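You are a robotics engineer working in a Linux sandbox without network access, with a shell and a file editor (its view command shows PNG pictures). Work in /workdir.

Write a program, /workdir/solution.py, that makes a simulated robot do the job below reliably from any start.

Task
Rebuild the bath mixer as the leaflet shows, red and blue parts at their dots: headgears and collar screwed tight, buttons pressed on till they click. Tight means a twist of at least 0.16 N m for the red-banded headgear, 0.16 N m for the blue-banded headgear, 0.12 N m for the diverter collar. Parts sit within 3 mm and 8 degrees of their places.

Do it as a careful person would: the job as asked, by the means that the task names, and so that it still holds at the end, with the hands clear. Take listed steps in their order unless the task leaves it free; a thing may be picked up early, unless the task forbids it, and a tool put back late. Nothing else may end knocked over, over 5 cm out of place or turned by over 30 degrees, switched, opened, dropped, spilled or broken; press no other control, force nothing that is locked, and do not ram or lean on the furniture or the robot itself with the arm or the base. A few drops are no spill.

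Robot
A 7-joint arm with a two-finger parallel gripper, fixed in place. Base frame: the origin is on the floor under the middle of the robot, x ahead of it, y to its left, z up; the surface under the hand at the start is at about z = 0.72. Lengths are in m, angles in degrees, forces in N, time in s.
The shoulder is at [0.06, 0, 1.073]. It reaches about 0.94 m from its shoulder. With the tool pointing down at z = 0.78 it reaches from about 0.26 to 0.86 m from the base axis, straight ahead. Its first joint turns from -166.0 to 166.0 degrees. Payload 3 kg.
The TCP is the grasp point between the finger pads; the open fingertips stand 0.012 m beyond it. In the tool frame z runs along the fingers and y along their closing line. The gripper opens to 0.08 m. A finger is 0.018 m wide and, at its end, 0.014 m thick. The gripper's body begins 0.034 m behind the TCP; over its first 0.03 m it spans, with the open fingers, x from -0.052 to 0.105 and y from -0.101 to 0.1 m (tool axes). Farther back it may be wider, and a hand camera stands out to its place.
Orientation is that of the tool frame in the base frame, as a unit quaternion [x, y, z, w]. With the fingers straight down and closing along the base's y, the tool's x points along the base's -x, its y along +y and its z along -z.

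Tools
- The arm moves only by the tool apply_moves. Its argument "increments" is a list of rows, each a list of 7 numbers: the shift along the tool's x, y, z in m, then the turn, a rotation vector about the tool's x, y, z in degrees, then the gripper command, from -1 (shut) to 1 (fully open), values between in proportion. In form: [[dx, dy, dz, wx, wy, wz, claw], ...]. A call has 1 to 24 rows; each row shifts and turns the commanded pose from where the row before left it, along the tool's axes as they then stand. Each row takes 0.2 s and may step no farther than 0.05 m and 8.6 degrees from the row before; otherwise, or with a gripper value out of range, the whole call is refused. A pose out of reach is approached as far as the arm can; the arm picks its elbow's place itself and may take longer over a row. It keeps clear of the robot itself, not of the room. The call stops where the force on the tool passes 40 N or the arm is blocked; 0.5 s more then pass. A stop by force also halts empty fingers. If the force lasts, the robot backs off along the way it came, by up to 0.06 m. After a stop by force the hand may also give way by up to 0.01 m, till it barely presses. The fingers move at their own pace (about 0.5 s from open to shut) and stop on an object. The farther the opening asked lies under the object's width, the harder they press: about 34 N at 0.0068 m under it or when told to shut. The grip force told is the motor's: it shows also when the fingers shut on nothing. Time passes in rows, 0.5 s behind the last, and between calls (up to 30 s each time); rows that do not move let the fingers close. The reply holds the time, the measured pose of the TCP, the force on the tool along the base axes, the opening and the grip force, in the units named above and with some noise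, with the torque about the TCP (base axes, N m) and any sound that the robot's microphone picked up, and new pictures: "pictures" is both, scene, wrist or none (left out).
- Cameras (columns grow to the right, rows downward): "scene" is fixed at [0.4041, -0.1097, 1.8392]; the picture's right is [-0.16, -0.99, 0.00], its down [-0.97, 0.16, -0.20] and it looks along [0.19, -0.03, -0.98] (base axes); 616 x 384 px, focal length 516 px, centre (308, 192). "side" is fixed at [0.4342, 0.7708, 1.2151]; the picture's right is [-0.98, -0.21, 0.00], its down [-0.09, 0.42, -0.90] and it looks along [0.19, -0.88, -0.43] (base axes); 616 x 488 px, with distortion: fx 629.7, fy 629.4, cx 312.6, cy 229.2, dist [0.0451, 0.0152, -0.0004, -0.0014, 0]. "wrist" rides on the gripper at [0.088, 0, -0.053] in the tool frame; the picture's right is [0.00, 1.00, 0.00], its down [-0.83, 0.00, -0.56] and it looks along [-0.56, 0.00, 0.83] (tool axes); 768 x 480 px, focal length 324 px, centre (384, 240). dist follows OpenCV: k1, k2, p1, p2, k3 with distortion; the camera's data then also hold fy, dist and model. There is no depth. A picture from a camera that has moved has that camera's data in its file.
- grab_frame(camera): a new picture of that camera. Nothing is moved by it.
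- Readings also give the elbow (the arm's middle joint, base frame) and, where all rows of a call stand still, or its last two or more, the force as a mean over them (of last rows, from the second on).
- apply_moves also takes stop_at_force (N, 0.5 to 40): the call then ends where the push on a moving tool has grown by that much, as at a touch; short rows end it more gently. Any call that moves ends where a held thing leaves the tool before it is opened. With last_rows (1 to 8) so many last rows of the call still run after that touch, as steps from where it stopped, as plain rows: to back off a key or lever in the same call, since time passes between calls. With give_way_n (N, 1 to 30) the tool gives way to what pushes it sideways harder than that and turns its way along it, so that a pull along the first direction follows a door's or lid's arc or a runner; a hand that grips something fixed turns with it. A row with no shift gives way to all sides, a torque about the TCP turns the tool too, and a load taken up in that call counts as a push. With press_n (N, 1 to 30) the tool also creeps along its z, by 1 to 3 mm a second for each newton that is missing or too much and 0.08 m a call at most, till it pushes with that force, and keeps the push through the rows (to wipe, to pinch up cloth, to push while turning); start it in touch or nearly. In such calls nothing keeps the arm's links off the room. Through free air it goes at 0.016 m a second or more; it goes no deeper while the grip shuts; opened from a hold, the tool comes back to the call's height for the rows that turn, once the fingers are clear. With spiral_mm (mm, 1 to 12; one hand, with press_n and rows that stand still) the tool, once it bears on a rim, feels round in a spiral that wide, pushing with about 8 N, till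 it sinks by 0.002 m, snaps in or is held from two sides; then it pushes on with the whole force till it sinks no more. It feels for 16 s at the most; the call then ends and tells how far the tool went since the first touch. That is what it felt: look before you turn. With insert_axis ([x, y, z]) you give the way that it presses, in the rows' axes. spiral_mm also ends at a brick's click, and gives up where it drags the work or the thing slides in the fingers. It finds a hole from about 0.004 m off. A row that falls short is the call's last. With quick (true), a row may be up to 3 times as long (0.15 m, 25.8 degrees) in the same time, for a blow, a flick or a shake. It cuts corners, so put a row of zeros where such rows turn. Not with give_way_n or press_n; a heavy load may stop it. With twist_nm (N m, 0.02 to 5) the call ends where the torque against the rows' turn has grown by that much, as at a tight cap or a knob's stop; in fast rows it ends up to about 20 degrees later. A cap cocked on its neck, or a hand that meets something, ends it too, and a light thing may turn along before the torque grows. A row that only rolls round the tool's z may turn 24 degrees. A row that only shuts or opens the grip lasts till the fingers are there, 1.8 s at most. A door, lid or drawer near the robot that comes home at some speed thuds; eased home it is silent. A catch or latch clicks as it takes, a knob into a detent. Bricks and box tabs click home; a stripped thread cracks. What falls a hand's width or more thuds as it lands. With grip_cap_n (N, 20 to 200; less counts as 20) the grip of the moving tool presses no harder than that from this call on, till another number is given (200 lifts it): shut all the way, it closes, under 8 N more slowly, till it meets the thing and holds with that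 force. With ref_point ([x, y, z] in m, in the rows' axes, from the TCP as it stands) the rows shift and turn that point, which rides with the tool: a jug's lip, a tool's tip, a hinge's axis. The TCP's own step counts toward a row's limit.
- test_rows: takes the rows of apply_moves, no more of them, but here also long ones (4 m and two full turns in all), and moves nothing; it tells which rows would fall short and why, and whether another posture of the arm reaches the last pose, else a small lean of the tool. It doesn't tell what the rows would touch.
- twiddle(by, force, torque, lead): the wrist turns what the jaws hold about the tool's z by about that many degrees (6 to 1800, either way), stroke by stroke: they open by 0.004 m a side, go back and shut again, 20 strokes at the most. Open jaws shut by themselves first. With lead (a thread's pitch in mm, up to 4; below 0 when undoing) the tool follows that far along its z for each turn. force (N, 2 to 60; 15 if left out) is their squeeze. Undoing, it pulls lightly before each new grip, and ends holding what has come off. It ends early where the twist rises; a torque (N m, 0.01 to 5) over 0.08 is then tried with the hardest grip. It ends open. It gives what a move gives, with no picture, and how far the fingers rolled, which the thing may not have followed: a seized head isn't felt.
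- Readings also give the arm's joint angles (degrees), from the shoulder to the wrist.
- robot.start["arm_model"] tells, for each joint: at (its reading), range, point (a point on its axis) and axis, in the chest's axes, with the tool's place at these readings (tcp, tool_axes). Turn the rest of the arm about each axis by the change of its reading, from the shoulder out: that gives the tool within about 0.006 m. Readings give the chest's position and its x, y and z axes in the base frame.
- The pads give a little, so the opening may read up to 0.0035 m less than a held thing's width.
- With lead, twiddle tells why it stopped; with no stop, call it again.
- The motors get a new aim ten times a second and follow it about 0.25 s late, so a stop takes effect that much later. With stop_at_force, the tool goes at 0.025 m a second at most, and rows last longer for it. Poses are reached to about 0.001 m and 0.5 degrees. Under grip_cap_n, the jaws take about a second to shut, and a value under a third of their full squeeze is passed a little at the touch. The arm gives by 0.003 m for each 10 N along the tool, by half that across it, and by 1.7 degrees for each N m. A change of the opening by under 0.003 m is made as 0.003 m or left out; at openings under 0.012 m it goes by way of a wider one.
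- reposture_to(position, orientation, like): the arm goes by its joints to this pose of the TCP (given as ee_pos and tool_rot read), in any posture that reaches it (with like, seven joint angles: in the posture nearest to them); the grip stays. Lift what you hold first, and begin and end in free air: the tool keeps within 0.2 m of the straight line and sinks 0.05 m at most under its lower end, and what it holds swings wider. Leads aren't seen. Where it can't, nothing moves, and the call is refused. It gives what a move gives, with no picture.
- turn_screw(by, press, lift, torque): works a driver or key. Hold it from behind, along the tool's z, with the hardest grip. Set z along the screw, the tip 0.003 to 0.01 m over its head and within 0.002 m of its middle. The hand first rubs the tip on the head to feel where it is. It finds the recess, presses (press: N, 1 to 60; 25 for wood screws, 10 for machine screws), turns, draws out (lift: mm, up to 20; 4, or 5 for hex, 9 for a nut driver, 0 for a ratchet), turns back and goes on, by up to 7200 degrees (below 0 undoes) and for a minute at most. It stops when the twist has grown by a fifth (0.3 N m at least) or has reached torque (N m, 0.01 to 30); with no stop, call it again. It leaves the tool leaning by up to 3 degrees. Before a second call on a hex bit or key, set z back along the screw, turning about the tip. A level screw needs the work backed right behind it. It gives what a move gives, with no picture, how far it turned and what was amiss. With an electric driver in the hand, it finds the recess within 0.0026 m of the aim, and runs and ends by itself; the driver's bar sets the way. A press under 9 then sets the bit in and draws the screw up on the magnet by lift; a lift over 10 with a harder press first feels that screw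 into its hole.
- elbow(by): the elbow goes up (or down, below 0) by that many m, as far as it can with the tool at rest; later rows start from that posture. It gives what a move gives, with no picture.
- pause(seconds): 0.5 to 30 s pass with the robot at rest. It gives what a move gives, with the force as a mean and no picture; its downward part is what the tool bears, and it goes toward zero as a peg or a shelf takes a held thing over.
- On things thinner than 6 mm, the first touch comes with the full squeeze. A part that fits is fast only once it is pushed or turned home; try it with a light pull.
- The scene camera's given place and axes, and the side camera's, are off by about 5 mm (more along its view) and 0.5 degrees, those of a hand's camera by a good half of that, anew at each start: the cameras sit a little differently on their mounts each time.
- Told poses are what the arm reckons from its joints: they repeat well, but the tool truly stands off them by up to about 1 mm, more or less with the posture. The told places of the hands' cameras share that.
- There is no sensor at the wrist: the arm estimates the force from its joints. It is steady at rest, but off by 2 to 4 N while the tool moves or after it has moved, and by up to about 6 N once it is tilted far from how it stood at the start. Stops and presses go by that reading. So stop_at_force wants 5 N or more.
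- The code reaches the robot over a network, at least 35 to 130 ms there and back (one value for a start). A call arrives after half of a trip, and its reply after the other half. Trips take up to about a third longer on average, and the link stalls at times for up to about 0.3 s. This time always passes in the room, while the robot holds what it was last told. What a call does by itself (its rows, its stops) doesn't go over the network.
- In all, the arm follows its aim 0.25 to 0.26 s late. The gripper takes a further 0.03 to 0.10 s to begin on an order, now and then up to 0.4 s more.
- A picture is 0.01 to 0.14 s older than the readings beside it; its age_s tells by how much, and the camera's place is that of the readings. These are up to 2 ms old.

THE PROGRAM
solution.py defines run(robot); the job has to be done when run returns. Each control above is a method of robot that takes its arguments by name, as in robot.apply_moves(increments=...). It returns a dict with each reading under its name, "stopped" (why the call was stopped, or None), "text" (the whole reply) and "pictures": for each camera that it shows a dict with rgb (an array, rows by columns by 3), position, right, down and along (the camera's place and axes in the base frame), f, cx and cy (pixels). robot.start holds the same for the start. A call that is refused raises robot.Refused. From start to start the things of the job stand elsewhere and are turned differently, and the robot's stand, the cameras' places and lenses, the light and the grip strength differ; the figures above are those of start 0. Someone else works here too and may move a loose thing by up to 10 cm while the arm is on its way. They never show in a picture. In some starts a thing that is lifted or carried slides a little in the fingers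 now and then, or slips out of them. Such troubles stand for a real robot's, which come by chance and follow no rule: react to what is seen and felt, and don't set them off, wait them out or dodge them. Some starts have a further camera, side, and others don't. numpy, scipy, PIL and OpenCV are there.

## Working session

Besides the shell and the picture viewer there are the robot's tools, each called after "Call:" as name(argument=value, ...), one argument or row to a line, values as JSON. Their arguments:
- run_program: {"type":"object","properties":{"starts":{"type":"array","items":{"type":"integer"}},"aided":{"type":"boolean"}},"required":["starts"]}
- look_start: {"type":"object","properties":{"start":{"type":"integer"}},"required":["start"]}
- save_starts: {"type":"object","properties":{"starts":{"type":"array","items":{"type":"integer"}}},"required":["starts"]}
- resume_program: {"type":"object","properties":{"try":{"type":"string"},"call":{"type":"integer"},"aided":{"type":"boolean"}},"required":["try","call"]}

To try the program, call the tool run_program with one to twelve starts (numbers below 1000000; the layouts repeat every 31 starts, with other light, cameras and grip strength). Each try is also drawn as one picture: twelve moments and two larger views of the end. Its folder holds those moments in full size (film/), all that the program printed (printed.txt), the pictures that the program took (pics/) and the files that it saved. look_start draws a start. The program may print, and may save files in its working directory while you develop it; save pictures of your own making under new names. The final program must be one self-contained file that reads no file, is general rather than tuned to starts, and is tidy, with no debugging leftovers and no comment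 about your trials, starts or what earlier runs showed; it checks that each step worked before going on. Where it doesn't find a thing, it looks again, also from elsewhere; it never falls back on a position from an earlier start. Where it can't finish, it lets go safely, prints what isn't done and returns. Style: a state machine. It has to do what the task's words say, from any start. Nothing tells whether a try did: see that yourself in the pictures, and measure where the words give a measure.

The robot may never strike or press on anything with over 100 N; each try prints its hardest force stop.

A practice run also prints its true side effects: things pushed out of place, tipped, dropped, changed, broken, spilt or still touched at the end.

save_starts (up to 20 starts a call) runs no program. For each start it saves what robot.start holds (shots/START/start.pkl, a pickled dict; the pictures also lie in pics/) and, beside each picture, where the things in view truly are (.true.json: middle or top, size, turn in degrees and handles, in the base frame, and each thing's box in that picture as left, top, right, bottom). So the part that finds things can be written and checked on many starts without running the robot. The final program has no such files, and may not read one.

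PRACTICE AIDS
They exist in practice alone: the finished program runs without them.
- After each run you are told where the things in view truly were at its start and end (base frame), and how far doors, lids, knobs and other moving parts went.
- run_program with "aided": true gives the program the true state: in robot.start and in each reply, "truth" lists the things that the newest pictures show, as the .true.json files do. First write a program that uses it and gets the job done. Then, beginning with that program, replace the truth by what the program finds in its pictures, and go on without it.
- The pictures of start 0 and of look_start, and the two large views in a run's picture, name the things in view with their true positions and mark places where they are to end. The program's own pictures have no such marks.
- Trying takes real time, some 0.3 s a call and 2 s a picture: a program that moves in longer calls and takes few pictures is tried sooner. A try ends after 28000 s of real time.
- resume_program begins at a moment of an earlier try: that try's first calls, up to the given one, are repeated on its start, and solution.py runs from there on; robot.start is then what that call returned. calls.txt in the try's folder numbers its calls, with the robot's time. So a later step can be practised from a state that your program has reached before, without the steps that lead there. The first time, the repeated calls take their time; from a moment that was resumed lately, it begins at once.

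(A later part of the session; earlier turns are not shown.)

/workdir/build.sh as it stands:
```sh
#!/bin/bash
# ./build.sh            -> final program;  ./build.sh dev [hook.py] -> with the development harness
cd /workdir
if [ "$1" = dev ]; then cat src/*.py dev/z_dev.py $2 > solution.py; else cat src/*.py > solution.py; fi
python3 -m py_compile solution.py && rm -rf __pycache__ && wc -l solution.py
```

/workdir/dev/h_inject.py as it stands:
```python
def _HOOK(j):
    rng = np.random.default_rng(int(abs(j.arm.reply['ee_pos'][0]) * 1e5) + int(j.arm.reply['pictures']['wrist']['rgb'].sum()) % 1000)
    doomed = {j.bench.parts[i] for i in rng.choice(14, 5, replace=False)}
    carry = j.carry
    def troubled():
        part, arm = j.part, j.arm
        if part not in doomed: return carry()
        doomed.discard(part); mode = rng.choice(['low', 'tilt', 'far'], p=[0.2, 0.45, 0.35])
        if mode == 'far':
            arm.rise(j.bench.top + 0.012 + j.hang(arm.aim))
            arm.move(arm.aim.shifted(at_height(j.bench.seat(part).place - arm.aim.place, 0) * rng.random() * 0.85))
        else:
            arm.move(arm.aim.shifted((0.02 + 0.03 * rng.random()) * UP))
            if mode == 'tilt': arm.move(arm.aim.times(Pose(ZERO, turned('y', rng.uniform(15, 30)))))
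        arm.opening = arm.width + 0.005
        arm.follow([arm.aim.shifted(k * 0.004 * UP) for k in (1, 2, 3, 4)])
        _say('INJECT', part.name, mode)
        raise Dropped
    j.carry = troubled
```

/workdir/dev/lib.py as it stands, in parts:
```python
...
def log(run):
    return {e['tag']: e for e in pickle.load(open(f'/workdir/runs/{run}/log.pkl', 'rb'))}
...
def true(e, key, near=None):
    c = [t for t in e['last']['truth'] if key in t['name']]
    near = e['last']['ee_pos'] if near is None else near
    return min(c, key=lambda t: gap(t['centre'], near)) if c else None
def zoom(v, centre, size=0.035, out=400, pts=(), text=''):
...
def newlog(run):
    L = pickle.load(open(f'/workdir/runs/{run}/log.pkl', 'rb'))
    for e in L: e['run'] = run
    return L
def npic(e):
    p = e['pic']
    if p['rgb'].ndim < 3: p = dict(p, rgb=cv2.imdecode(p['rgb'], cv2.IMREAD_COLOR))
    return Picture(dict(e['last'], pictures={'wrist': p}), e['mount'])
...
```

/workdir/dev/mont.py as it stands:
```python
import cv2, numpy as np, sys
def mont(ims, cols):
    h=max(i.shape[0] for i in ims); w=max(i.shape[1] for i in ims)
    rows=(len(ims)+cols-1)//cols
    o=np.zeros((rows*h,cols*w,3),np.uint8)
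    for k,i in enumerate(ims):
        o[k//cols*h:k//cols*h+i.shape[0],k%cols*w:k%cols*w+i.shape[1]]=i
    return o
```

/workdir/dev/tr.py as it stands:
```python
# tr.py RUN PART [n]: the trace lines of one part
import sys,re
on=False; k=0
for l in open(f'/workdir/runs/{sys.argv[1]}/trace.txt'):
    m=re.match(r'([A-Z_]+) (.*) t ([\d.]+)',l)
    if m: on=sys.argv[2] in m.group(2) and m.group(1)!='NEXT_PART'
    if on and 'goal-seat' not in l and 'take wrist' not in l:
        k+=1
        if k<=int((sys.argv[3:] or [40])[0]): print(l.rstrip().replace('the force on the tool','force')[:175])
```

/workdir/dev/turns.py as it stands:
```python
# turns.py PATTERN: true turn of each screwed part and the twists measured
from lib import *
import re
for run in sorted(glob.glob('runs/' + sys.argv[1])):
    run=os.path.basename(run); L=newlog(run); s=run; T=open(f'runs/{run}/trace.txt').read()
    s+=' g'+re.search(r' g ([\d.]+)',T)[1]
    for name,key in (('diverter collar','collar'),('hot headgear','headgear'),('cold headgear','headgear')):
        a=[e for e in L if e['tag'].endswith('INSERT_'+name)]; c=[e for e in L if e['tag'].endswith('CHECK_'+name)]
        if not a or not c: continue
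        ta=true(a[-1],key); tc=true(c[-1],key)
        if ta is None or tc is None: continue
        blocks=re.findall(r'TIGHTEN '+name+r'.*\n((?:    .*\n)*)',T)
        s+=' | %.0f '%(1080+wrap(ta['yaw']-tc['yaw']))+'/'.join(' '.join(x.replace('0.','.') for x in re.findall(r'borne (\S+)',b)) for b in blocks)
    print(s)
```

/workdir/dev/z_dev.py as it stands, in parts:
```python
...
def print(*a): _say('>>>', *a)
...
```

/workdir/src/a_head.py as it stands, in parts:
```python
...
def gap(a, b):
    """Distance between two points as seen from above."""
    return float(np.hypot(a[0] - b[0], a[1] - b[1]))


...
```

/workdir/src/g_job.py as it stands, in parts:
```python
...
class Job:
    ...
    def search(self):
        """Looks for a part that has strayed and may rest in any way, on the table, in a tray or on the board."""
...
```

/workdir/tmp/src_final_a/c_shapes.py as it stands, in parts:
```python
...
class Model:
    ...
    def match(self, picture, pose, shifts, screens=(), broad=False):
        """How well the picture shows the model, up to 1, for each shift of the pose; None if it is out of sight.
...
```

```bash
cd /workdir; rm -rf tmp/src_038; cp -r src tmp/src_038; python3 - <<'EOF'
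import re,glob
for f in sorted(glob.glob('runs/038_*/trace.txt')):
    st=''
    for l in open(f):
        if re.match(r'[A-Z_]+ ',l): st=l.strip()
        if 'stop ' in l and 'force on the tool p' in l: print(f[9:17],st,'|',l.strip()[:110])
        if 'was stopped' in l: print(f[9:17], l.strip())
    t=open(f).read(); print(f[9:17], 'injected', t.count('INJECT'), 'slides', t.count('\nSLIDE'))
EOF
./py dev/turns.py '038_*' 2>&1 | tail -10; ./build.sh dev dev/h_inject.py
```

```text
start118 SLIDE cold button t 1753.8 | stop in row 4: the force on the tool pa  F [1.5, 0.0, 1.3] T 0.14 wrist -56 w 6.0 z 0.7496
start118 >>> A move was stopped in SLIDE.
start118 injected 7 slides 6
start14/ SLIDE hot handle t 1388.5 | stop in row 2: the force on the tool pa  F [-1.1, -3.9, 6.2] T -0.17 wrist 13 w 5.7 z 0.7526
start14/ >>> A move was stopped in SLIDE.
start14/ injected 6 slides 5
start35/ injected 8 slides 5
start36/ SLIDE cold ring t 942.5 | stop in row 19: the force on the tool p  F [-2.3, 0.1, -1.9] T 0.03 wrist -45 w 5.3 z 0.741
start36/ injected 7 slides 7
start37/ injected 5 slides 4
start38/ injected 7 slides 9
start39/ injected 3 slides 2
start40/ PRESS diverter piston t 76.5 | stop in row 23: the force on the tool p  F [0.3, 0.9, 1.4] T 0.07 wrist 6 w 0.0 z 0.8488
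start40/ injected 7 slides 4
038_start118 g32.8 | 1072 .11 .16 .47 .29 .21 | 1092 .07 .07 .32 .65 .70 | 1093 .05 .39 .13 .21 .41 .54
038_start14 g31.0 | 1080 .00 .07 .23 .22 .11 .08 .55 | 1090 .01 .29 .18 .16 .23 .39 .10 .25 | 1092 .00 .50 .15 .44 .71
038_start35 g25.1 | 1079 .12 .15 .28 .23 .17 .08 .39 | 1090 .02 .35 .35 .37 | 1089 -.02 .39 .31 .26
038_start36 g25.5 | 1105 -.06 .12 .31 .27 .18 .36 | 1089 .06 .21 .25 .33 .29 | 1095 -.23 .42 .37 .30
038_start37 g31.2 | 1078 .03 .10 .26 .25 .17 .52 | 1088 .25 .29 .43 | 1092 .04 .26 .14 .33 .57
038_start38 g32.7 | 1081 -.08 .26 .21 .08 .60 | 1091 .04 .14 .27 .16 .24 .10 -.11 .27 .32 | 1093 -.02 .17 .38 .24 .04 .22 -.19 .52 .35
038_start39 g38.8 | 1080 .14 .16 .21 .45 .47 | 1093 .05 .41 .32 .40 | 1091 .30 .23 .41 .42
038_start40 g37.8 | 1074 .02 .48 .37 .33 | 1093 .02 .38 .44 .71 | 1090 .02 .36 .38 .62
1831 solution.py
```

Call:
run_program(
  starts=[41,43,46,47,48,49,50,53],
  aided=true,
)

```text
start 41: the program ran to its end; ended at 2047 s after 1145 calls; force stops 2, the hardest at 58 N; side effects: none; picture: runs/039_start41/film.png
truly, at the start (base frame, m): bath mixer body middle [0.595, 0.426, 0.766], turned -41.0 degrees; tap jumper middle [0.29, 0.601, 0.737], turned -45.0 degrees; fibre sealing ring middle [0.375, 0.516, 0.734], turned -45.0 degrees; bell shroud middle [0.424, 0.566, 0.742], turned -45.0 degrees; crosshead handle middle [0.382, 0.69, 0.732], turned 0.0 degrees; tap jumper middle [0.7, 0.191, 0.737], turned -45.0 degrees; fibre sealing ring middle [0.785, 0.106, 0.734], turned -45.0 degrees; bell shroud middle [0.834, 0.155, 0.742], turned -45.0 degrees; crosshead handle middle [0.792, 0.28, 0.732], turned 0.0 degrees; diverter piston middle [0.48, 0.604, 0.747],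 turned -45.0 degrees; red-banded headgear middle [0.332, 0.643, 0.754], turned -45.0 degrees; red tap button middle [0.436, 0.645, 0.73], turned -45.0 degrees; blue-banded headgear middle [0.743, 0.233, 0.754], turned -45.0 degrees; blue tap button middle [0.875, 0.242, 0.73], turned 71.0 degrees; diverter collar middle [0.89, 0.194, 0.731], turned -45.0 degrees
truly, at the end (base frame, m): bath mixer body middle [0.594, 0.428, 0.766], turned -40.0 degrees; tap jumper middle [0.546, 0.51, 0.802], turned -71.0 degrees; fibre sealing ring middle [0.546, 0.51, 0.797], turned -49.0 degrees; bell shroud middle [0.546, 0.509, 0.813], turned -83.0 degrees; crosshead handle middle [0.546, 0.51, 0.84], turned -40.0 degrees; tap jumper middle [0.683, 0.393, 0.802], turned -24.0 degrees; fibre sealing ring middle [0.683, 0.393, 0.797], turned -26.0 degrees; bell shroud middle [0.682, 0.393, 0.813], turned -25.0 degrees; crosshead handle middle [0.682, 0.392, 0.84], turned -40.0 degrees; diverter piston middle [0.614, 0.451, 0.813], turned -77.0 degrees; red-banded headgear middle [0.545, 0.509, 0.826], turned 48.0 degrees; red tap button middle [0.546, 0.509, 0.856], turned -55.0 degrees; blue-banded headgear middle [0.683, 0.393, 0.826], turned 1.0 degrees; blue tap button middle [0.683, 0.393, 0.855], turned 59.0 degrees; diverter collar middle [0.614, 0.451, 0.809], turned -48.0 degrees; cold tap tray middle [0.789, 0.194, 0.728], turned -45.0 degrees
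settle rms [0.4 0.3 0.3] | >>> The mixer is rebuilt. t=2047.0 real=2215 cpu=310 MEASURE_BODY:1 SURVEY:15 MEASURE:26 PICK:25 CARRY:19 PRESS:7 CHECK:19 PULL_TRAY:1 SCREW:3 TIGHTEN:3 SEARCH:5 PUT_DOWN:6 RETURN_TRAYS:2

start 43: the program ran to its end; ended at 2137 s after 1201 calls; force stops 0; side effects: none; picture: runs/039_start43/film.png
truly, at the start (base frame, m): bath mixer body middle [0.517, 0.491, 0.766], turned -49.0 degrees; tap jumper middle [0.219, 0.672, 0.737], turned -45.0 degrees; fibre sealing ring middle [0.304, 0.587, 0.734], turned -45.0 degrees; bell shroud middle [0.325, 0.649, 0.742], turned -38.0 degrees; crosshead handle middle [0.311, 0.761, 0.732], turned 0.0 degrees; tap jumper middle [0.632, 0.277, 0.737], turned -49.0 degrees; fibre sealing ring middle [0.71, 0.186, 0.734], turned -49.0 degrees; bell shroud middle [0.763, 0.232, 0.742], turned -49.0 degrees; crosshead handle middle [0.731, 0.359, 0.732], turned -4.0 degrees; diverter piston middle [0.409, 0.674, 0.747], turned -45.0 degrees; red-banded headgear middle [0.262, 0.714, 0.754], turned -45.0 degrees; red tap button middle [0.365, 0.716, 0.73], turned -45.0 degrees; blue-banded headgear middle [0.678, 0.316, 0.754], turned -49.0 degrees; blue tap button middle [0.781, 0.31, 0.73], turned -49.0 degrees; diverter collar middle [0.821, 0.265, 0.731], turned -49.0 degrees
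truly, at the end (base frame, m): bath mixer body middle [0.517, 0.492, 0.766], turned -49.0 degrees; tap jumper middle [0.481, 0.58, 0.802], turned -68.0 degrees; fibre sealing ring middle [0.481, 0.58, 0.797], turned -54.0 degrees; bell shroud middle [0.48, 0.579, 0.813], turned -54.0 degrees; crosshead handle middle [0.481, 0.579, 0.84], turned 42.0 degrees; tap jumper middle [0.599, 0.445, 0.802], turned -28.0 degrees; fibre sealing ring middle [0.6, 0.445, 0.797], turned -18.0 degrees; bell shroud middle [0.599, 0.445, 0.813], turned 126.0 degrees; crosshead handle middle [0.599, 0.445, 0.84], turned -49.0 degrees; diverter piston middle [0.54, 0.512, 0.813], turned -64.0 degrees; red-banded headgear middle [0.48, 0.579, 0.826], turned -38.0 degrees; red tap button middle [0.48, 0.579, 0.855], turned 71.0 degrees; blue-banded headgear middle [0.599, 0.444, 0.826], turned -12.0 degrees; blue tap button middle [0.599, 0.444, 0.855], turned -27.0 degrees; diverter collar middle [0.54, 0.512, 0.809], turned 32.0 degrees; cold tap tray middle [0.722, 0.273, 0.728], turned -49.0 degrees
settle rms [0.3 0.3 0.3] | >>> The mixer is rebuilt. t=2136.8 real=2323 cpu=321 MEASURE_BODY:1 SURVEY:16 MEASURE:32 PICK:28 CARRY:20 SEARCH:8 PRESS:2 PULL_TRAY:2 SCREW:3 TIGHTEN:3 PUT_DOWN:7 RETURN_TRAYS:3

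start 46: the program ran to its end; ended at 2216 s after 1206 calls; force stops 0; side effects: none; picture: runs/039_start46/film.png
truly, at the start (base frame, m): bath mixer body middle [0.684, 0.008, 0.766], turned -96.0 degrees; tap jumper middle [0.592, 0.395, 0.737], turned -99.0 degrees; fibre sealing ring middle [0.572, 0.276, 0.734], turned -99.0 degrees; bell shroud middle [0.641, 0.265, 0.742], turned -99.0 degrees; crosshead handle middle [0.735, 0.371, 0.732], turned 102.0 degrees; tap jumper middle [0.58, -0.21, 0.737], turned -90.0 degrees; fibre sealing ring middle [0.58, -0.33, 0.734], turned -90.0 degrees; bell shroud middle [0.65, -0.33, 0.742], turned -90.0 degrees; crosshead handle middle [0.708, -0.212, 0.732], turned -45.0 degrees; diverter piston middle [0.705, 0.243, 0.747], turned -99.0 degrees; red-banded headgear middle [0.651, 0.385, 0.754], turned -99.0 degrees; red tap button middle [0.711, 0.281, 0.73], turned -13.0 degrees; blue-banded headgear middle [0.64, -0.21, 0.754], turned -90.0 degrees; blue tap button middle [0.72, -0.291, 0.73], turned -36.0 degrees; diverter collar middle [0.716, -0.342, 0.731], turned -90.0 degrees; hot tap tray middle [0.649, 0.325, 0.728], turned -99.0 degrees
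truly, at the end (base frame, m): bath mixer body middle [0.685, 0.007, 0.766], turned -96.0 degrees; tap jumper middle [0.725, 0.093, 0.802], turned -138.0 degrees; fibre sealing ring middle [0.724, 0.094, 0.797], turned -126.0 degrees; bell shroud middle [0.725, 0.093, 0.813], turned -86.0 degrees; crosshead handle middle [0.725, 0.093, 0.84], turned 176.0 degrees; tap jumper middle [0.707, -0.085, 0.802], turned -70.0 degrees; fibre sealing ring middle [0.706, -0.085, 0.797], turned -66.0 degrees; bell shroud middle [0.707, -0.085, 0.813], turned -66.0 degrees; crosshead handle middle [0.707, -0.085, 0.84], turned -95.0 degrees; diverter piston middle [0.716, 0.004, 0.813], turned -118.0 degrees; red-banded headgear middle [0.725, 0.094, 0.826], turned -95.0 degrees; red tap button middle [0.725, 0.094, 0.855], turned -161.0 degrees; blue-banded headgear middle [0.706, -0.085, 0.826], turned -45.0 degrees; blue tap button middle [0.707, -0.085, 0.856], turned -22.0 degrees; diverter collar middle [0.716, 0.004, 0.809], turned -16.0 degrees; cold tap tray middle [0.648, -0.27, 0.728], turned -90.0 degrees
settle rms [0.3 0.4 0.3] | >>> The mixer is rebuilt. t=2216.0 real=2446 cpu=296 MEASURE_BODY:1 MEASURE:29 PICK:27 CARRY:21 INSERT:16 PRESS:3 SCREW:3 TIGHTEN:3 SEARCH:6 PUT_DOWN:8 RETURN_TRAYS:1

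start 47: the program ran to its end; ended at 1589 s after 931 calls; force stops 0; side effects: none; picture: runs/039_start47/film.png
truly, at the start (base frame, m): bath mixer body middle [0.614, 0.015, 0.766], turned -98.0 degrees; tap jumper middle [0.58, 0.37, 0.737], turned -90.0 degrees; fibre sealing ring middle [0.58, 0.25, 0.734], turned -90.0 degrees; bell shroud middle [0.65, 0.25, 0.742], turned -90.0 degrees; crosshead handle middle [0.708, 0.368, 0.732], turned -45.0 degrees; tap jumper middle [0.58, -0.21, 0.737], turned -90.0 degrees; fibre sealing ring middle [0.58, -0.33, 0.734], turned -90.0 degrees; bell shroud middle [0.65, -0.33, 0.742], turned -90.0 degrees; crosshead handle middle [0.708, -0.212, 0.732], turned -45.0 degrees; diverter piston middle [0.716, 0.238, 0.747], turned -90.0 degrees; red-banded headgear middle [0.64, 0.37, 0.754], turned -90.0 degrees; red tap button middle [0.727, 0.3, 0.73], turned 52.0 degrees; blue-banded headgear middle [0.64, -0.21, 0.754], turned -90.0 degrees; blue tap button middle [0.735, -0.295, 0.73], turned -42.0 degrees; diverter collar middle [0.716, -0.342, 0.731], turned -90.0 degrees; cold tap tray middle [0.648, -0.27, 0.728], turned -90.0 degrees
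truly, at the end (base frame, m): bath mixer body middle [0.614, 0.016, 0.766], turned -98.0 degrees; tap jumper middle [0.657, 0.101, 0.802], turned -116.0 degrees; fibre sealing ring middle [0.656, 0.101, 0.797], turned -107.0 degrees; bell shroud middle [0.656, 0.102, 0.813], turned -96.0 degrees; crosshead handle middle [0.656, 0.101, 0.84], turned -7.0 degrees; tap jumper middle [0.632, -0.077, 0.802], turned -78.0 degrees; fibre sealing ring middle [0.633, -0.077, 0.797], turned -68.0 degrees; bell shroud middle [0.632, -0.077, 0.813], turned -65.0 degrees; crosshead handle middle [0.632, -0.077, 0.84], turned 83.0 degrees; diverter piston middle [0.644, 0.012, 0.813], turned -106.0 degrees; red-banded headgear middle [0.656, 0.101, 0.826], turned -80.0 degrees; red tap button middle [0.656, 0.101, 0.855], turned 55.0 degrees; blue-banded headgear middle [0.632, -0.077, 0.826], turned -129.0 degrees; blue tap button middle [0.632, -0.077, 0.855], turned -49.0 degrees; diverter collar middle [0.644, 0.012, 0.809], turned -61.0 degrees; cold tap tray middle [0.648, -0.27, 0.728], turned -90.0 degrees
settle rms [0.3 0.3 0.3] | >>> The mixer is rebuilt. t=1589.0 real=1744 cpu=179 MEASURE_BODY:1 MEASURE:21 PICK:21 CARRY:19 PRESS:3 SCREW:3 TIGHTEN:3 SEARCH:5 PUT_DOWN:2 RETURN_TRAYS:1

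start 48: the program ran to its end; ended at 2087 s after 1159 calls; force stops 1, the hardest at 40 N; side effects: none; picture: runs/039_start48/film.png
truly, at the start (base frame, m): bath mixer body middle [0.704, -0.075, 0.766], turned -91.0 degrees; tap jumper middle [0.68, 0.27, 0.737], turned -90.0 degrees; fibre sealing ring middle [0.68, 0.15, 0.734], turned -90.0 degrees; bell shroud middle [0.732, 0.19, 0.742], turned 90.0 degrees; crosshead handle middle [0.808, 0.268, 0.732], turned -45.0 degrees; tap jumper middle [0.68, -0.31, 0.737], turned -90.0 degrees; fibre sealing ring middle [0.68, -0.43, 0.734], turned -90.0 degrees; bell shroud middle [0.708, -0.37, 0.742], turned -164.0 degrees; crosshead handle middle [0.808, -0.312, 0.732], turned -45.0 degrees; diverter piston middle [0.816, 0.138, 0.747], turned -90.0 degrees; red-banded headgear middle [0.74, 0.27, 0.754], turned -90.0 degrees; red tap button middle [0.837, 0.181, 0.73], turned 135.0 degrees; blue-banded headgear middle [0.74, -0.31, 0.754], turned -90.0 degrees; blue tap button middle [0.814, -0.382, 0.73], turned -90.0 degrees; diverter collar middle [0.816, -0.442, 0.731], turned -90.0 degrees; hot tap tray middle [0.748, 0.21, 0.728], turned -90.0 degrees
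truly, at the end (base frame, m): bath mixer body middle [0.703, -0.075, 0.766], turned -91.0 degrees; tap jumper middle [0.736, 0.015, 0.802], turned -111.0 degrees; fibre sealing ring middle [0.736, 0.015, 0.797], turned -103.0 degrees; bell shroud middle [0.736, 0.015, 0.813], turned 78.0 degrees; crosshead handle middle [0.736, 0.014, 0.84], turned 89.0 degrees; tap jumper middle [0.731, -0.166, 0.802], turned 20.0 degrees; fibre sealing ring middle [0.732, -0.165, 0.797], turned -113.0 degrees; bell shroud middle [0.732, -0.165, 0.813], turned 75.0 degrees; crosshead handle middle [0.732, -0.165, 0.84], turned -93.0 degrees; diverter piston middle [0.734, -0.076, 0.813], turned -112.0 degrees; red-banded headgear middle [0.736, 0.014, 0.826], turned -83.0 degrees; red tap button middle [0.736, 0.015, 0.856], turned 133.0 degrees; blue-banded headgear middle [0.732, -0.166, 0.826], turned -41.0 degrees; blue tap button middle [0.732, -0.166, 0.855], turned -71.0 degrees; diverter collar middle [0.734, -0.076, 0.809], turned -22.0 degrees; cold tap tray middle [0.743, -0.37, 0.728], turned -90.0 degrees
settle rms [0.3 0.3 0.4] | >>> The mixer is rebuilt. t=2086.5 real=2294 cpu=373 MEASURE_BODY:1 SURVEY:17 MEASURE:32 PICK:26 CARRY:20 PRESS:2 PULL_TRAY:2 SCREW:3 TIGHTEN:3 SEARCH:12 SLIDE:1 PUT_DOWN:1 RETURN_TRAYS:3

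start 49: the program ran to its end; ended at 1751 s after 1053 calls; force stops 1, the hardest at 43 N; side effects: none; picture: runs/039_start49/film.png
truly, at the start (base frame, m): bath mixer body middle [0.654, -0.065, 0.766], turned -89.0 degrees; tap jumper middle [0.58, 0.27, 0.737], turned -90.0 degrees; fibre sealing ring middle [0.58, 0.15, 0.734], turned -90.0 degrees; bell shroud middle [0.65, 0.15, 0.742], turned -90.0 degrees; crosshead handle middle [0.708, 0.268, 0.732], turned -45.0 degrees; tap jumper middle [0.58, -0.31, 0.737], turned -90.0 degrees; fibre sealing ring middle [0.58, -0.43, 0.734], turned -90.0 degrees; bell shroud middle [0.642, -0.404, 0.742], turned 25.0 degrees; crosshead handle middle [0.708, -0.312, 0.732], turned -45.0 degrees; diverter piston middle [0.716, 0.138, 0.747], turned -90.0 degrees; red-banded headgear middle [0.64, 0.27, 0.754], turned -90.0 degrees; red tap button middle [0.727, 0.175, 0.73], turned -33.0 degrees; blue-banded headgear middle [0.64, -0.31, 0.754], turned -90.0 degrees; blue tap button middle [0.732, -0.385, 0.73], turned -18.0 degrees; diverter collar middle [0.716, -0.442, 0.731], turned -90.0 degrees; cold tap tray middle [0.648, -0.37, 0.728], turned -90.0 degrees
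truly, at the end (base frame, m): bath mixer body middle [0.655, -0.066, 0.766], turned -89.0 degrees; tap jumper middle [0.685, 0.024, 0.802], turned -119.0 degrees; fibre sealing ring middle [0.685, 0.024, 0.797], turned -109.0 degrees; bell shroud middle [0.684, 0.024, 0.813], turned -109.0 degrees; crosshead handle middle [0.685, 0.024, 0.84], turned -88.0 degrees; tap jumper middle [0.688, -0.155, 0.802], turned -86.0 degrees; fibre sealing ring middle [0.688, -0.155, 0.797], turned -97.0 degrees; bell shroud middle [0.688, -0.155, 0.813], turned 56.0 degrees; crosshead handle middle [0.688, -0.155, 0.84], turned -90.0 degrees; diverter piston middle [0.686, -0.066, 0.813], turned -110.0 degrees; red-banded headgear middle [0.684, 0.024, 0.826], turned -38.0 degrees; red tap button middle [0.685, 0.025, 0.856], turned -79.0 degrees; blue-banded headgear middle [0.688, -0.156, 0.826], turned -36.0 degrees; blue tap button middle [0.688, -0.156, 0.855], turned -36.0 degrees; diverter collar middle [0.686, -0.066, 0.809], turned -41.0 degrees; cold tap tray middle [0.646, -0.37, 0.728], turned -90.0 degrees
settle rms [0.3 0.3 0.3] | >>> The mixer is rebuilt. t=1751.2 real=1888 cpu=183 MEASURE_BODY:1 SURVEY:16 MEASURE:26 PICK:25 CARRY:19 PRESS:3 PULL_TRAY:1 SCREW:3 TIGHTEN:3 SEARCH:8 SLIDE:1 PUT_DOWN:2 RETURN_TRAYS:2

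start 50: the program ran to its end; ended at 1787 s after 1011 calls; force stops 1, the hardest at 40 N; side effects: none; picture: runs/039_start50/film.png
truly, at the start (base frame, m): bath mixer body middle [0.414, 0.525, 0.766], turned -50.0 degrees; tap jumper middle [0.149, 0.742, 0.737], turned -45.0 degrees; fibre sealing ring middle [0.233, 0.658, 0.734], turned -45.0 degrees; bell shroud middle [0.283, 0.707, 0.742], turned -45.0 degrees; crosshead handle middle [0.241, 0.832, 0.732], turned 0.0 degrees; tap jumper middle [0.559, 0.332, 0.737], turned -45.0 degrees; fibre sealing ring middle [0.644, 0.247, 0.734], turned -45.0 degrees; bell shroud middle [0.693, 0.297, 0.742], turned -45.0 degrees; crosshead handle middle [0.651, 0.421, 0.732], turned 0.0 degrees; diverter piston middle [0.338, 0.745, 0.747], turned -45.0 degrees; red-banded headgear middle [0.191, 0.785, 0.754], turned -45.0 degrees; red tap button middle [0.294, 0.786, 0.73], turned -45.0 degrees; blue-banded headgear middle [0.601, 0.375, 0.754], turned -45.0 degrees; blue tap button middle [0.717, 0.397, 0.73], turned 137.0 degrees; diverter collar middle [0.748, 0.335, 0.731], turned -45.0 degrees
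truly, at the end (base frame, m): bath mixer body middle [0.414, 0.525, 0.766], turned -50.0 degrees; tap jumper middle [0.379, 0.614, 0.802], turned -64.0 degrees; fibre sealing ring middle [0.379, 0.614, 0.797], turned -65.0 degrees; bell shroud middle [0.379, 0.614, 0.813], turned -66.0 degrees; crosshead handle middle [0.379, 0.614, 0.84], turned 41.0 degrees; tap jumper middle [0.496, 0.477, 0.802], turned -25.0 degrees; fibre sealing ring middle [0.496, 0.477, 0.797], turned -17.0 degrees; bell shroud middle [0.496, 0.477, 0.813], turned -24.0 degrees; crosshead handle middle [0.495, 0.477, 0.84], turned 39.0 degrees; diverter piston middle [0.438, 0.545, 0.813], turned -84.0 degrees; red-banded headgear middle [0.379, 0.614, 0.826], turned -49.0 degrees; red tap button middle [0.38, 0.614, 0.856], turned -65.0 degrees; blue-banded headgear middle [0.496, 0.477, 0.826], turned -68.0 degrees; blue tap button middle [0.496, 0.477, 0.855], turned 150.0 degrees; diverter collar middle [0.437, 0.545, 0.809], turned 25.0 degrees; cold tap tray middle [0.649, 0.338, 0.728], turned -45.0 degrees
settle rms [0.3 0.3 0.4] | >>> The mixer is rebuilt. t=1787.0 real=1921 cpu=190 MEASURE_BODY:1 SURVEY:15 MEASURE:23 PULL_TRAY:1 PICK:22 CARRY:19 SEARCH:6 PRESS:4 SCREW:3 TIGHTEN:3 PUT_DOWN:2 RETURN_TRAYS:2

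start 53: the program ran to its end; ended at 3083 s after 2033 calls; force stops 0; side effects: none; picture: runs/039_start53/film.png
truly, at the start (base frame, m): bath mixer body middle [0.609, -0.048, 0.766], turned -90.0 degrees; tap jumper middle [0.58, 0.32, 0.737], turned -90.0 degrees; fibre sealing ring middle [0.58, 0.2, 0.734], turned -90.0 degrees; bell shroud middle [0.65, 0.2, 0.742], turned -90.0 degrees; crosshead handle middle [0.708, 0.318, 0.732], turned -45.0 degrees; tap jumper middle [0.58, -0.26, 0.737], turned -90.0 degrees; fibre sealing ring middle [0.58, -0.38, 0.734], turned -90.0 degrees; bell shroud middle [0.656, -0.348, 0.742], turned 67.0 degrees; crosshead handle middle [0.708, -0.262, 0.732], turned -45.0 degrees; diverter piston middle [0.716, 0.188, 0.747], turned -90.0 degrees; red-banded headgear middle [0.64, 0.32, 0.754], turned -90.0 degrees; red tap button middle [0.714, 0.248, 0.73], turned -90.0 degrees; blue-banded headgear middle [0.64, -0.26, 0.754], turned -90.0 degrees; blue tap button middle [0.714, -0.332, 0.73], turned -90.0 degrees; diverter collar middle [0.716, -0.392, 0.731], turned -90.0 degrees; cold tap tray middle [0.648, -0.32, 0.728], turned -90.0 degrees
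truly, at the end (base frame, m): bath mixer body middle [0.61, -0.049, 0.766], turned -90.0 degrees; tap jumper middle [0.642, 0.041, 0.802], turned -128.0 degrees; fibre sealing ring middle [0.642, 0.041, 0.797], turned -111.0 degrees; bell shroud middle [0.641, 0.041, 0.813], turned -110.0 degrees; crosshead handle middle [0.641, 0.041, 0.84], turned 1.0 degrees; tap jumper middle [0.64, -0.14, 0.802], turned -70.0 degrees; fibre sealing ring middle [0.64, -0.139, 0.797], turned -71.0 degrees; bell shroud middle [0.64, -0.139, 0.813], turned 87.0 degrees; crosshead handle middle [0.64, -0.139, 0.84], turned -89.0 degrees; diverter piston middle [0.641, -0.049, 0.813], turned -117.0 degrees; red-banded headgear middle [0.641, 0.041, 0.826], turned 28.0 degrees; red tap button middle [0.391, -0.048, 0.726], turned 62.0 degrees; blue-banded headgear middle [0.64, -0.139, 0.826], turned -43.0 degrees; blue tap button middle [0.714, -0.332, 0.73], turned -90.0 degrees; diverter collar middle [0.641, -0.049, 0.809], turned -68.0 degrees; cold tap tray middle [0.648, -0.32, 0.728], turned -90.0 degrees
settle rms [0.3 0.3 0.3] | >>> Not done: hot button, cold button. t=3083.4 real=4206 cpu=284 MEASURE_BODY:1 SURVEY:13 MEASURE:30 PICK:30 CARRY:40 INSERT:35 PRESS:1 CHECK:12 SEARCH:6 SCREW:3 TIGHTEN:3 PUT_DOWN:11 GIVE_UP:1 RETURN_TRAYS:1
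```

```bash
cd /workdir; python3 dev/tr.py 039_start53 "hot button" 44 | grep -v "pin #" | cut -c1-135; echo ....; python3 dev/tr.py 039_start53 "hot button" 900 | grep "held\|gripped" | sed -n 8,20p | cut -c1-120; echo; python3 dev/tr.py 039_start53 "hot handle" 60 | tail -5 | cut -c1-135
```

```text
SURVEY hot button t 1322.1
    leads #173 ['err [ 0.5 -1.5  0. ] tilt 0 yaw -90.0 lean 0']
MEASURE hot button t 1328.5
PICK hot button t 1338.0
    grip wrist -1 tilt 0 open 36 cost 0.0 room 18.9
    gripped [ 0.4 -0.  14.5] w 18.8 g 35.9
CARRY hot button t 1355.1
INJECT hot button tilt
>>> The hot button slipped out of the fingers.
SEARCH hot button t 1360.8
    leads #179 ['err [ 0.5  0.  -2. ] tilt 180 yaw 155.0 lean 0']
MEASURE hot button t 1363.0
    any #182 0.79 z 5.9 lean 0.0 yaw 0.5 err [ 1.4 -0.9  1.9] tilt 180 yaw 155.0
PICK hot button t 1373.2
    grip wrist -4 tilt 0 open 36 cost 0.0 room 38.6
    gripped [-0.4 -0.  14.3] w 19.4 g 35.5
CARRY hot button t 1398.5
    held #185 0.57 [-0.4 -0.  14.3] lean 0.3 w 19.4 err [ 0.7 -1.3  1.5] tilt 180 yaw 135.0
INSERT hot button t 1403.2
    held #186 0.57 [-0.4 -0.  14.3] lean 0.3 w 19.4 err [ 0.  -1.1  1.4] tilt 180 yaw 135.0
    stop in row 13: force c  F [-0.8, -0.1, 1.1] T -0.22 wrist -4 w 19.4 z 0.8716 foot 137.7
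    stop in row 6: force ch  F [-1.1, -1.3, 1.1] T -0.12 wrist -4 w 19.4 z 0.8716 foot 137.7
    stop in row 6: force ch  F [-2.2, -1.0, 1.6] T 0.01 wrist -4 w 19.4 z 0.8715 foot 137.6
    stop in row 6: force ch  F [-3.1, -1.0, 4.0] T 0.01 wrist -4 w 19.4 z 0.8717 foot 137.8
    stop in row 6: force ch  F [-2.6, -1.1, 1.6] T -0.08 wrist -5 w 19.4 z 0.8716 foot 137.7
    stop in row 6: force ch  F [-2.3, -1.7, 3.3] T -0.21 wrist -4 w 19.4 z 0.8715 foot 137.6
    stop in row 6: force ch  F [-0.7, -0.7, 2.2] T -0.28 wrist -5 w 19.4 z 0.8715 foot 137.6
    stop in row 6: force ch  F [-1.3, 0.9, 0.6] T -0.06 wrist -4 w 19.4 z 0.8715 foot 137.6
CARRY hot button t 1447.9
    held #187 0.59 [-0.4 -0.  14.3] lean 0.3 w 19.4 err [ 0.5 -1.   1. ] tilt 180 yaw 135.0
INSERT hot button t 1449.8
    held #188 0.59 [-0.4 -0.  14.3] lean 0.3 w 19.4 err [ 0.4 -0.8  0.9] tilt 180 yaw 135.0
    stop in row 13: force c  F [-1.7, -0.3, 3.2] T -0.12 wrist -4 w 19.4 z 0.8716 foot 137.7
    stop in row 7: force ch  F [-0.7, -1.5, 1.8] T -0.14 wrist -4 w 19.4 z 0.8714 foot 137.5
    stop in row 6: force ch  F [-1.9, -0.8, 2.3] T -0.04 wrist -4 w 19.4 z 0.8716 foot 137.7
    stop in row 6: force ch  F [-1.4, -1.4, 1.0] T -0.18 wrist -4 w 19.4 z 0.8714 foot 137.5
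    stop in row 6: force ch  F [-2.0, -1.2, 1.6] T -0.13 wrist -5 w 19.4 z 0.8713 foot 137.4
    stop in row 6: force ch  F [-1.8, -2.6, 1.9] T 0.13 wrist -4 w 19.4 z 0.8714 foot 137.5
    stop in row 7: force ch  F [-0.6, -0.9, 0.9] T 0.09 wrist -5 w 19.4 z 0.8714 foot 137.5
    stop in row 6: force ch  F [-2.9, -1.1, 2.9] T 0.16 wrist -4 w 19.4 z 0.8714 foot 137.5
PUT_DOWN hot button t 1494.3
    stop in row 4: force ch  F [-1.4, -0.8, 1.1] T -0.05 wrist 180 w 19.4 z 0.7365 foot 2.6
....
    held #194 0.62 [ 0.  -0.  14.4] lean 0.3 w 19.4 err [ 0.7 -1.4  1.3] tilt 180 yaw -43.0
    held #195 0.59 [ 0.  -0.  14.4] lean 0.3 w 19.4 err [ 0.7 -0.3  1.5] tilt 180 yaw -43.0
    held #196 0.63 [ 0.  -0.  14.4] lean 0.3 w 19.4 err [ 0.5 -1.   1. ] tilt 180 yaw -43.0
    held #197 0.63 [ 0.  -0.  14.4] lean 0.3 w 19.4 err [ 0.6 -1.   1.5] tilt 180 yaw -43.0
    gripped [-0.9 -0.  14.7] w 19.4 g 35.8
    held #203 0.59 [-0.9 -0.  14.7] lean 0.0 w 19.4 err [ 1.  -0.7  1.2] tilt 180 yaw 49.0
    held #204 0.56 [-0.9 -0.  14.7] lean 0.0 w 19.4 err [ 0.  -0.5  1.2] tilt 180 yaw 49.0
    held #205 0.58 [-0.9 -0.  14.7] lean 0.0 w 19.4 err [ 0.7 -0.2  1.5] tilt 180 yaw 49.0
    held #206 0.61 [-0.9 -0.  14.7] lean 0.0 w 19.4 err [ 0.7 -0.9  1.8] tilt 180 yaw 49.0
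    gripped [ 0.2 -0.  14.1] w 19.4 g 36.0
    held #212 0.63 [ 0.2 -0.  14.1] lean 0.3 w 19.4 err [-0.  -0.3  1.3] tilt 178 yaw 142.0
    held #213 0.57 [ 0.2 -0.  14.1] lean 0.3 w 19.4 err [ 0.1 -0.6  1.7] tilt 178 yaw 142.0
    held #214 0.63 [ 0.2 -0.  14.1] lean 0.3 w 19.4 err [ 0.6 -0.8  1. ] tilt 179 yaw 143.0

INSERT hot handle t 1231.1
    held #155 0.51 [ 0.  -0.  13.6] lean 0.0 w 31.3 err [-0.4 -0.7 -0.7] tilt 1 yaw 1.0
CHECK hot handle t 1244.0
    on_ #158 0.51 z 111.5 lean 0.0 yaw 0.6 err [ 0.8 -0.5 -0.5] tilt 0 yaw 1.0
>>> The hot handle is fitted.
```

```bash
cd /workdir && python3 - <<'EOF'
import re,glob
for f in sorted(glob.glob('runs/039_*/trace.txt')):
    st=''
    for l in open(f):
        if re.match(r'[A-Z_]+ ',l): st=l.strip()
        if 'stop ' in l and 'force on the tool p' in l: print(f[9:17],st,'|',l.strip()[:110])
        if 'was stopped' in l: print(f[9:17], l.strip())
EOF
grep "^PRESS" runs/039_start41/trace.txt
```

```text
start41/ PRESS diverter piston t 78.6 | stop in row 22: the force on the tool p  F [-1.2, -3.4, 3.5] T -0.09 wrist 1 w 0.0 z 0.8554
start41/ PRESS diverter piston t 223.5 | stop in row 19: the force on the tool p  F [-0.7, -2.1, 2.9] T -0.05 wrist -85 w 0.0 z 0.8493
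start48/ PICK hot handle t 1625.4 | stop in row 1: the force on the tool pa  F [-1.1, -0.8, 1.5] T -0.1 wrist -94 w 27.2 z 0.7547
start49/ PRESS diverter piston t 82.5 | stop in row 23: the force on the tool p  F [1.5, 0.4, -2.0] T 0.06 wrist -3 w 0.0 z 0.8497
start50/ PRESS diverter piston t 168.5 | stop in row 6: the force on the tool pa  F [-0.5, -1.7, 4.3] T -0.1 wrist -5 w 0.0 z 0.8486
start50/ >>> A move was stopped in PRESS.
PRESS diverter piston t 78.6
PRESS diverter piston t 97.4
PRESS diverter piston t 127.4
PRESS diverter piston t 159.2
PRESS diverter piston t 190.7
PRESS diverter piston t 223.5
PRESS cold button t 1983.0
```

```bash
cd /workdir && python3 dev/tr.py 039_start41 "piston" 60 | sed -n 5,60p | cut -c1-135; ./py - <<'EOF'
from lib import *
L=newlog('039_start53'); ims=[]
for n in (180,181,182,183,184,185,189,190,191):
    e=L[n]; v=npic(e); t=true(e,'red tap button')
    if t is None: continue
    ims.append(zoom(v,t['centre'],0.022,out=300,text=e['tag']+f" {t['tilt']}"))
for n in (174,175,176):
    e=L[n]; v=npic(e); t=true(e,'red tap button'); ims.append(zoom(v,t['centre'],0.022,out=300,text=e['tag']+f" {t['tilt']}"))
cv2.imwrite('tmp/m2.png',mont(ims,4))
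EOF
```

```text
PICK diverter piston t 41.9
    grip wrist 15 tilt 0 open 28 cost 0.0 room 19.0
    gripped [ 0.3  0.  33.6] w 11.8 g 42.1
CARRY diverter piston t 58.4
    held #16 0.43 [ 0.3  0.  33.6] lean 0.1 w 11.8 err [ 0.4  0.4 -0.1] tilt 0 yaw -76.0
INSERT diverter piston t 62.8
    held #17 0.53 [ 0.3  0.  33.6] lean 0.1 w 11.8 err [0.1 0.6 0.2] tilt 0 yaw -76.0
    stop in row 12: force c  F [0.0, -0.3, -0.3] T -0.01 wrist 0 w 11.8 z 0.8387 foot 85.2
PRESS diverter piston t 78.6
    stop in row 22: force p  F [-1.2, -3.4, 3.5] T -0.09 wrist 1 w 0.0 z 0.8554
CHECK diverter piston t 89.0
    on_ #20 0.65 z 76.2 lean 4.7 yaw 41.8 err [-0.9  0.1  0.1] tilt 5 yaw -77.0
PRESS diverter piston t 97.4
    stop in row 17: force c  F [1.6, -0.4, 2.2] T -0.11 wrist -85 w 0.0 z 0.8545
CHECK diverter piston t 121.0
    on_ #23 0.63 z 75.5 lean 4.7 yaw 40.7 err [-0.6  0.8 -0.6] tilt 4 yaw -77.0
PRESS diverter piston t 127.4
    stop in row 17: force c  F [-1.2, -1.2, 5.0] T -0.06 wrist 85 w 0.0 z 0.8542
CHECK diverter piston t 152.4
    on_ #26 0.64 z 75.2 lean 4.1 yaw 40.3 err [-0.6  0.7  0.2] tilt 4 yaw -77.0
PRESS diverter piston t 159.2
    stop in row 17: force c  F [-2.3, -2.1, 4.1] T -0.1 wrist -85 w 0.0 z 0.8535
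CHECK diverter piston t 184.3
    on_ #29 0.63 z 74.7 lean 4.2 yaw 40.3 err [-0.7  0.7 -0.4] tilt 4 yaw -77.0
PRESS diverter piston t 190.7
    stop in row 19: force c  F [-0.5, -1.4, 2.6] T 0.06 wrist 85 w 0.0 z 0.853
CHECK diverter piston t 216.6
    on_ #32 0.65 z 73.9 lean 3.6 yaw 40.5 err [-0.6  0.7 -0.1] tilt 4 yaw -77.0
PRESS diverter piston t 223.5
    stop in row 19: force p  F [-0.7, -2.1, 2.9] T -0.05 wrist -85 w 0.0 z 0.8493
CHECK diverter piston t 246.8
    on_ #35 0.47 z 70.2 lean 0.0 yaw 0.0 err [-0.5  1.4  0.2] tilt 4 yaw -77.0
>>> The diverter piston is fitted.
```

View /workdir/tmp/m2.png

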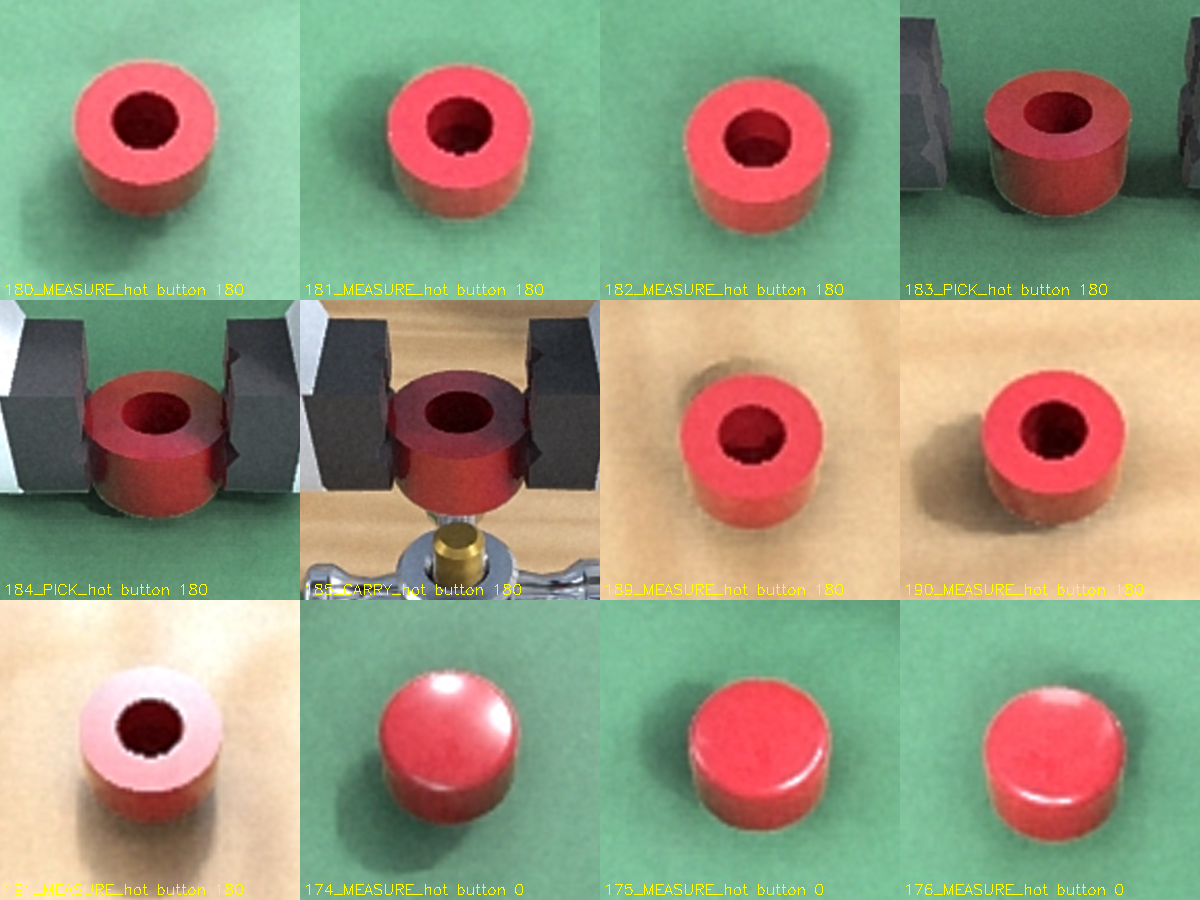

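```bash
cd /workdir && python3 - <<'EOF'
import re,glob
for pat in ('027','029','034','037','038','039'):
    out=[]
    for f in sorted(glob.glob(f'runs/{pat}_*/trace.txt')):
        st=''; t=[]
        for l in open(f):
            if re.match(r'[A-Z_]+ ',l): st=l.strip()
            m=re.search(r'on_ .* tilt (\d+)',l)
            if m and st.startswith('CHECK diverter piston'): t.append(m.group(1))
        out.append('/'.join(t))
    print(pat,out)
EOF
./py - <<'EOF'
from lib import *
data=[]
for f in sorted(glob.glob('runs/0[23][0-9]_*/log.pkl')):
    run=f.split('/')[1]
    if run[:3] not in ('026','028','029','034','038','039'): continue
    L=newlog(run); i=0; n0=0
    while i<len(L)-2:
        e=L[i]
        if ('MEASURE_' in e['tag'] or 'CLOSE' in e['tag']) and 'button' in e['tag'] and all(L[i+k]['tag'].split('_',1)[1]==e['tag'].split('_',1)[1] for k in (1,2)):
            t=true(e,('red' if 'hot' in e['tag'] else 'blue')+' tap button')
            if t and gap(t['centre'],e['last']['ee_pos'])<0.03 and (t['tilt']>170 or (t['tilt']<10 and n0<2)):
                n0+=t['tilt']<10
                data.append((run,i,t,L[i:i+3]))
            i+=3
        else: i+=1
pickle.dump(data,open('tmp/buttons.pkl','wb'))
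print(len(data), sum(d[2]['tilt']>170 for d in data), Counter((d[0],'hot' in d[3][0]['tag']) for d in data if d[2]['tilt']>170))
EOF
```

```text
027 ['3', '3', '2', '2', '1', '1', '2', '1', '2', '0', '0', '1']
029 ['3', '2', '1', '2', '0', '3', '1', '3']
034 ['3', '2', '0', '0', '3', '3', '1', '0', '0', '0', '3', '3']
037 ['3', '4', '0', '1', '2', '1']
038 ['3', '2', '1', '2', '1', '2', '0', '3']
039 ['5/4/4/4/4/4', '2', '4', '3', '3', '4', '3', '1']
75 12 Counter({('039_start53', True): 8, ('029_start4', False): 2, ('029_start7', True): 1, ('039_start46', True): 1})
```

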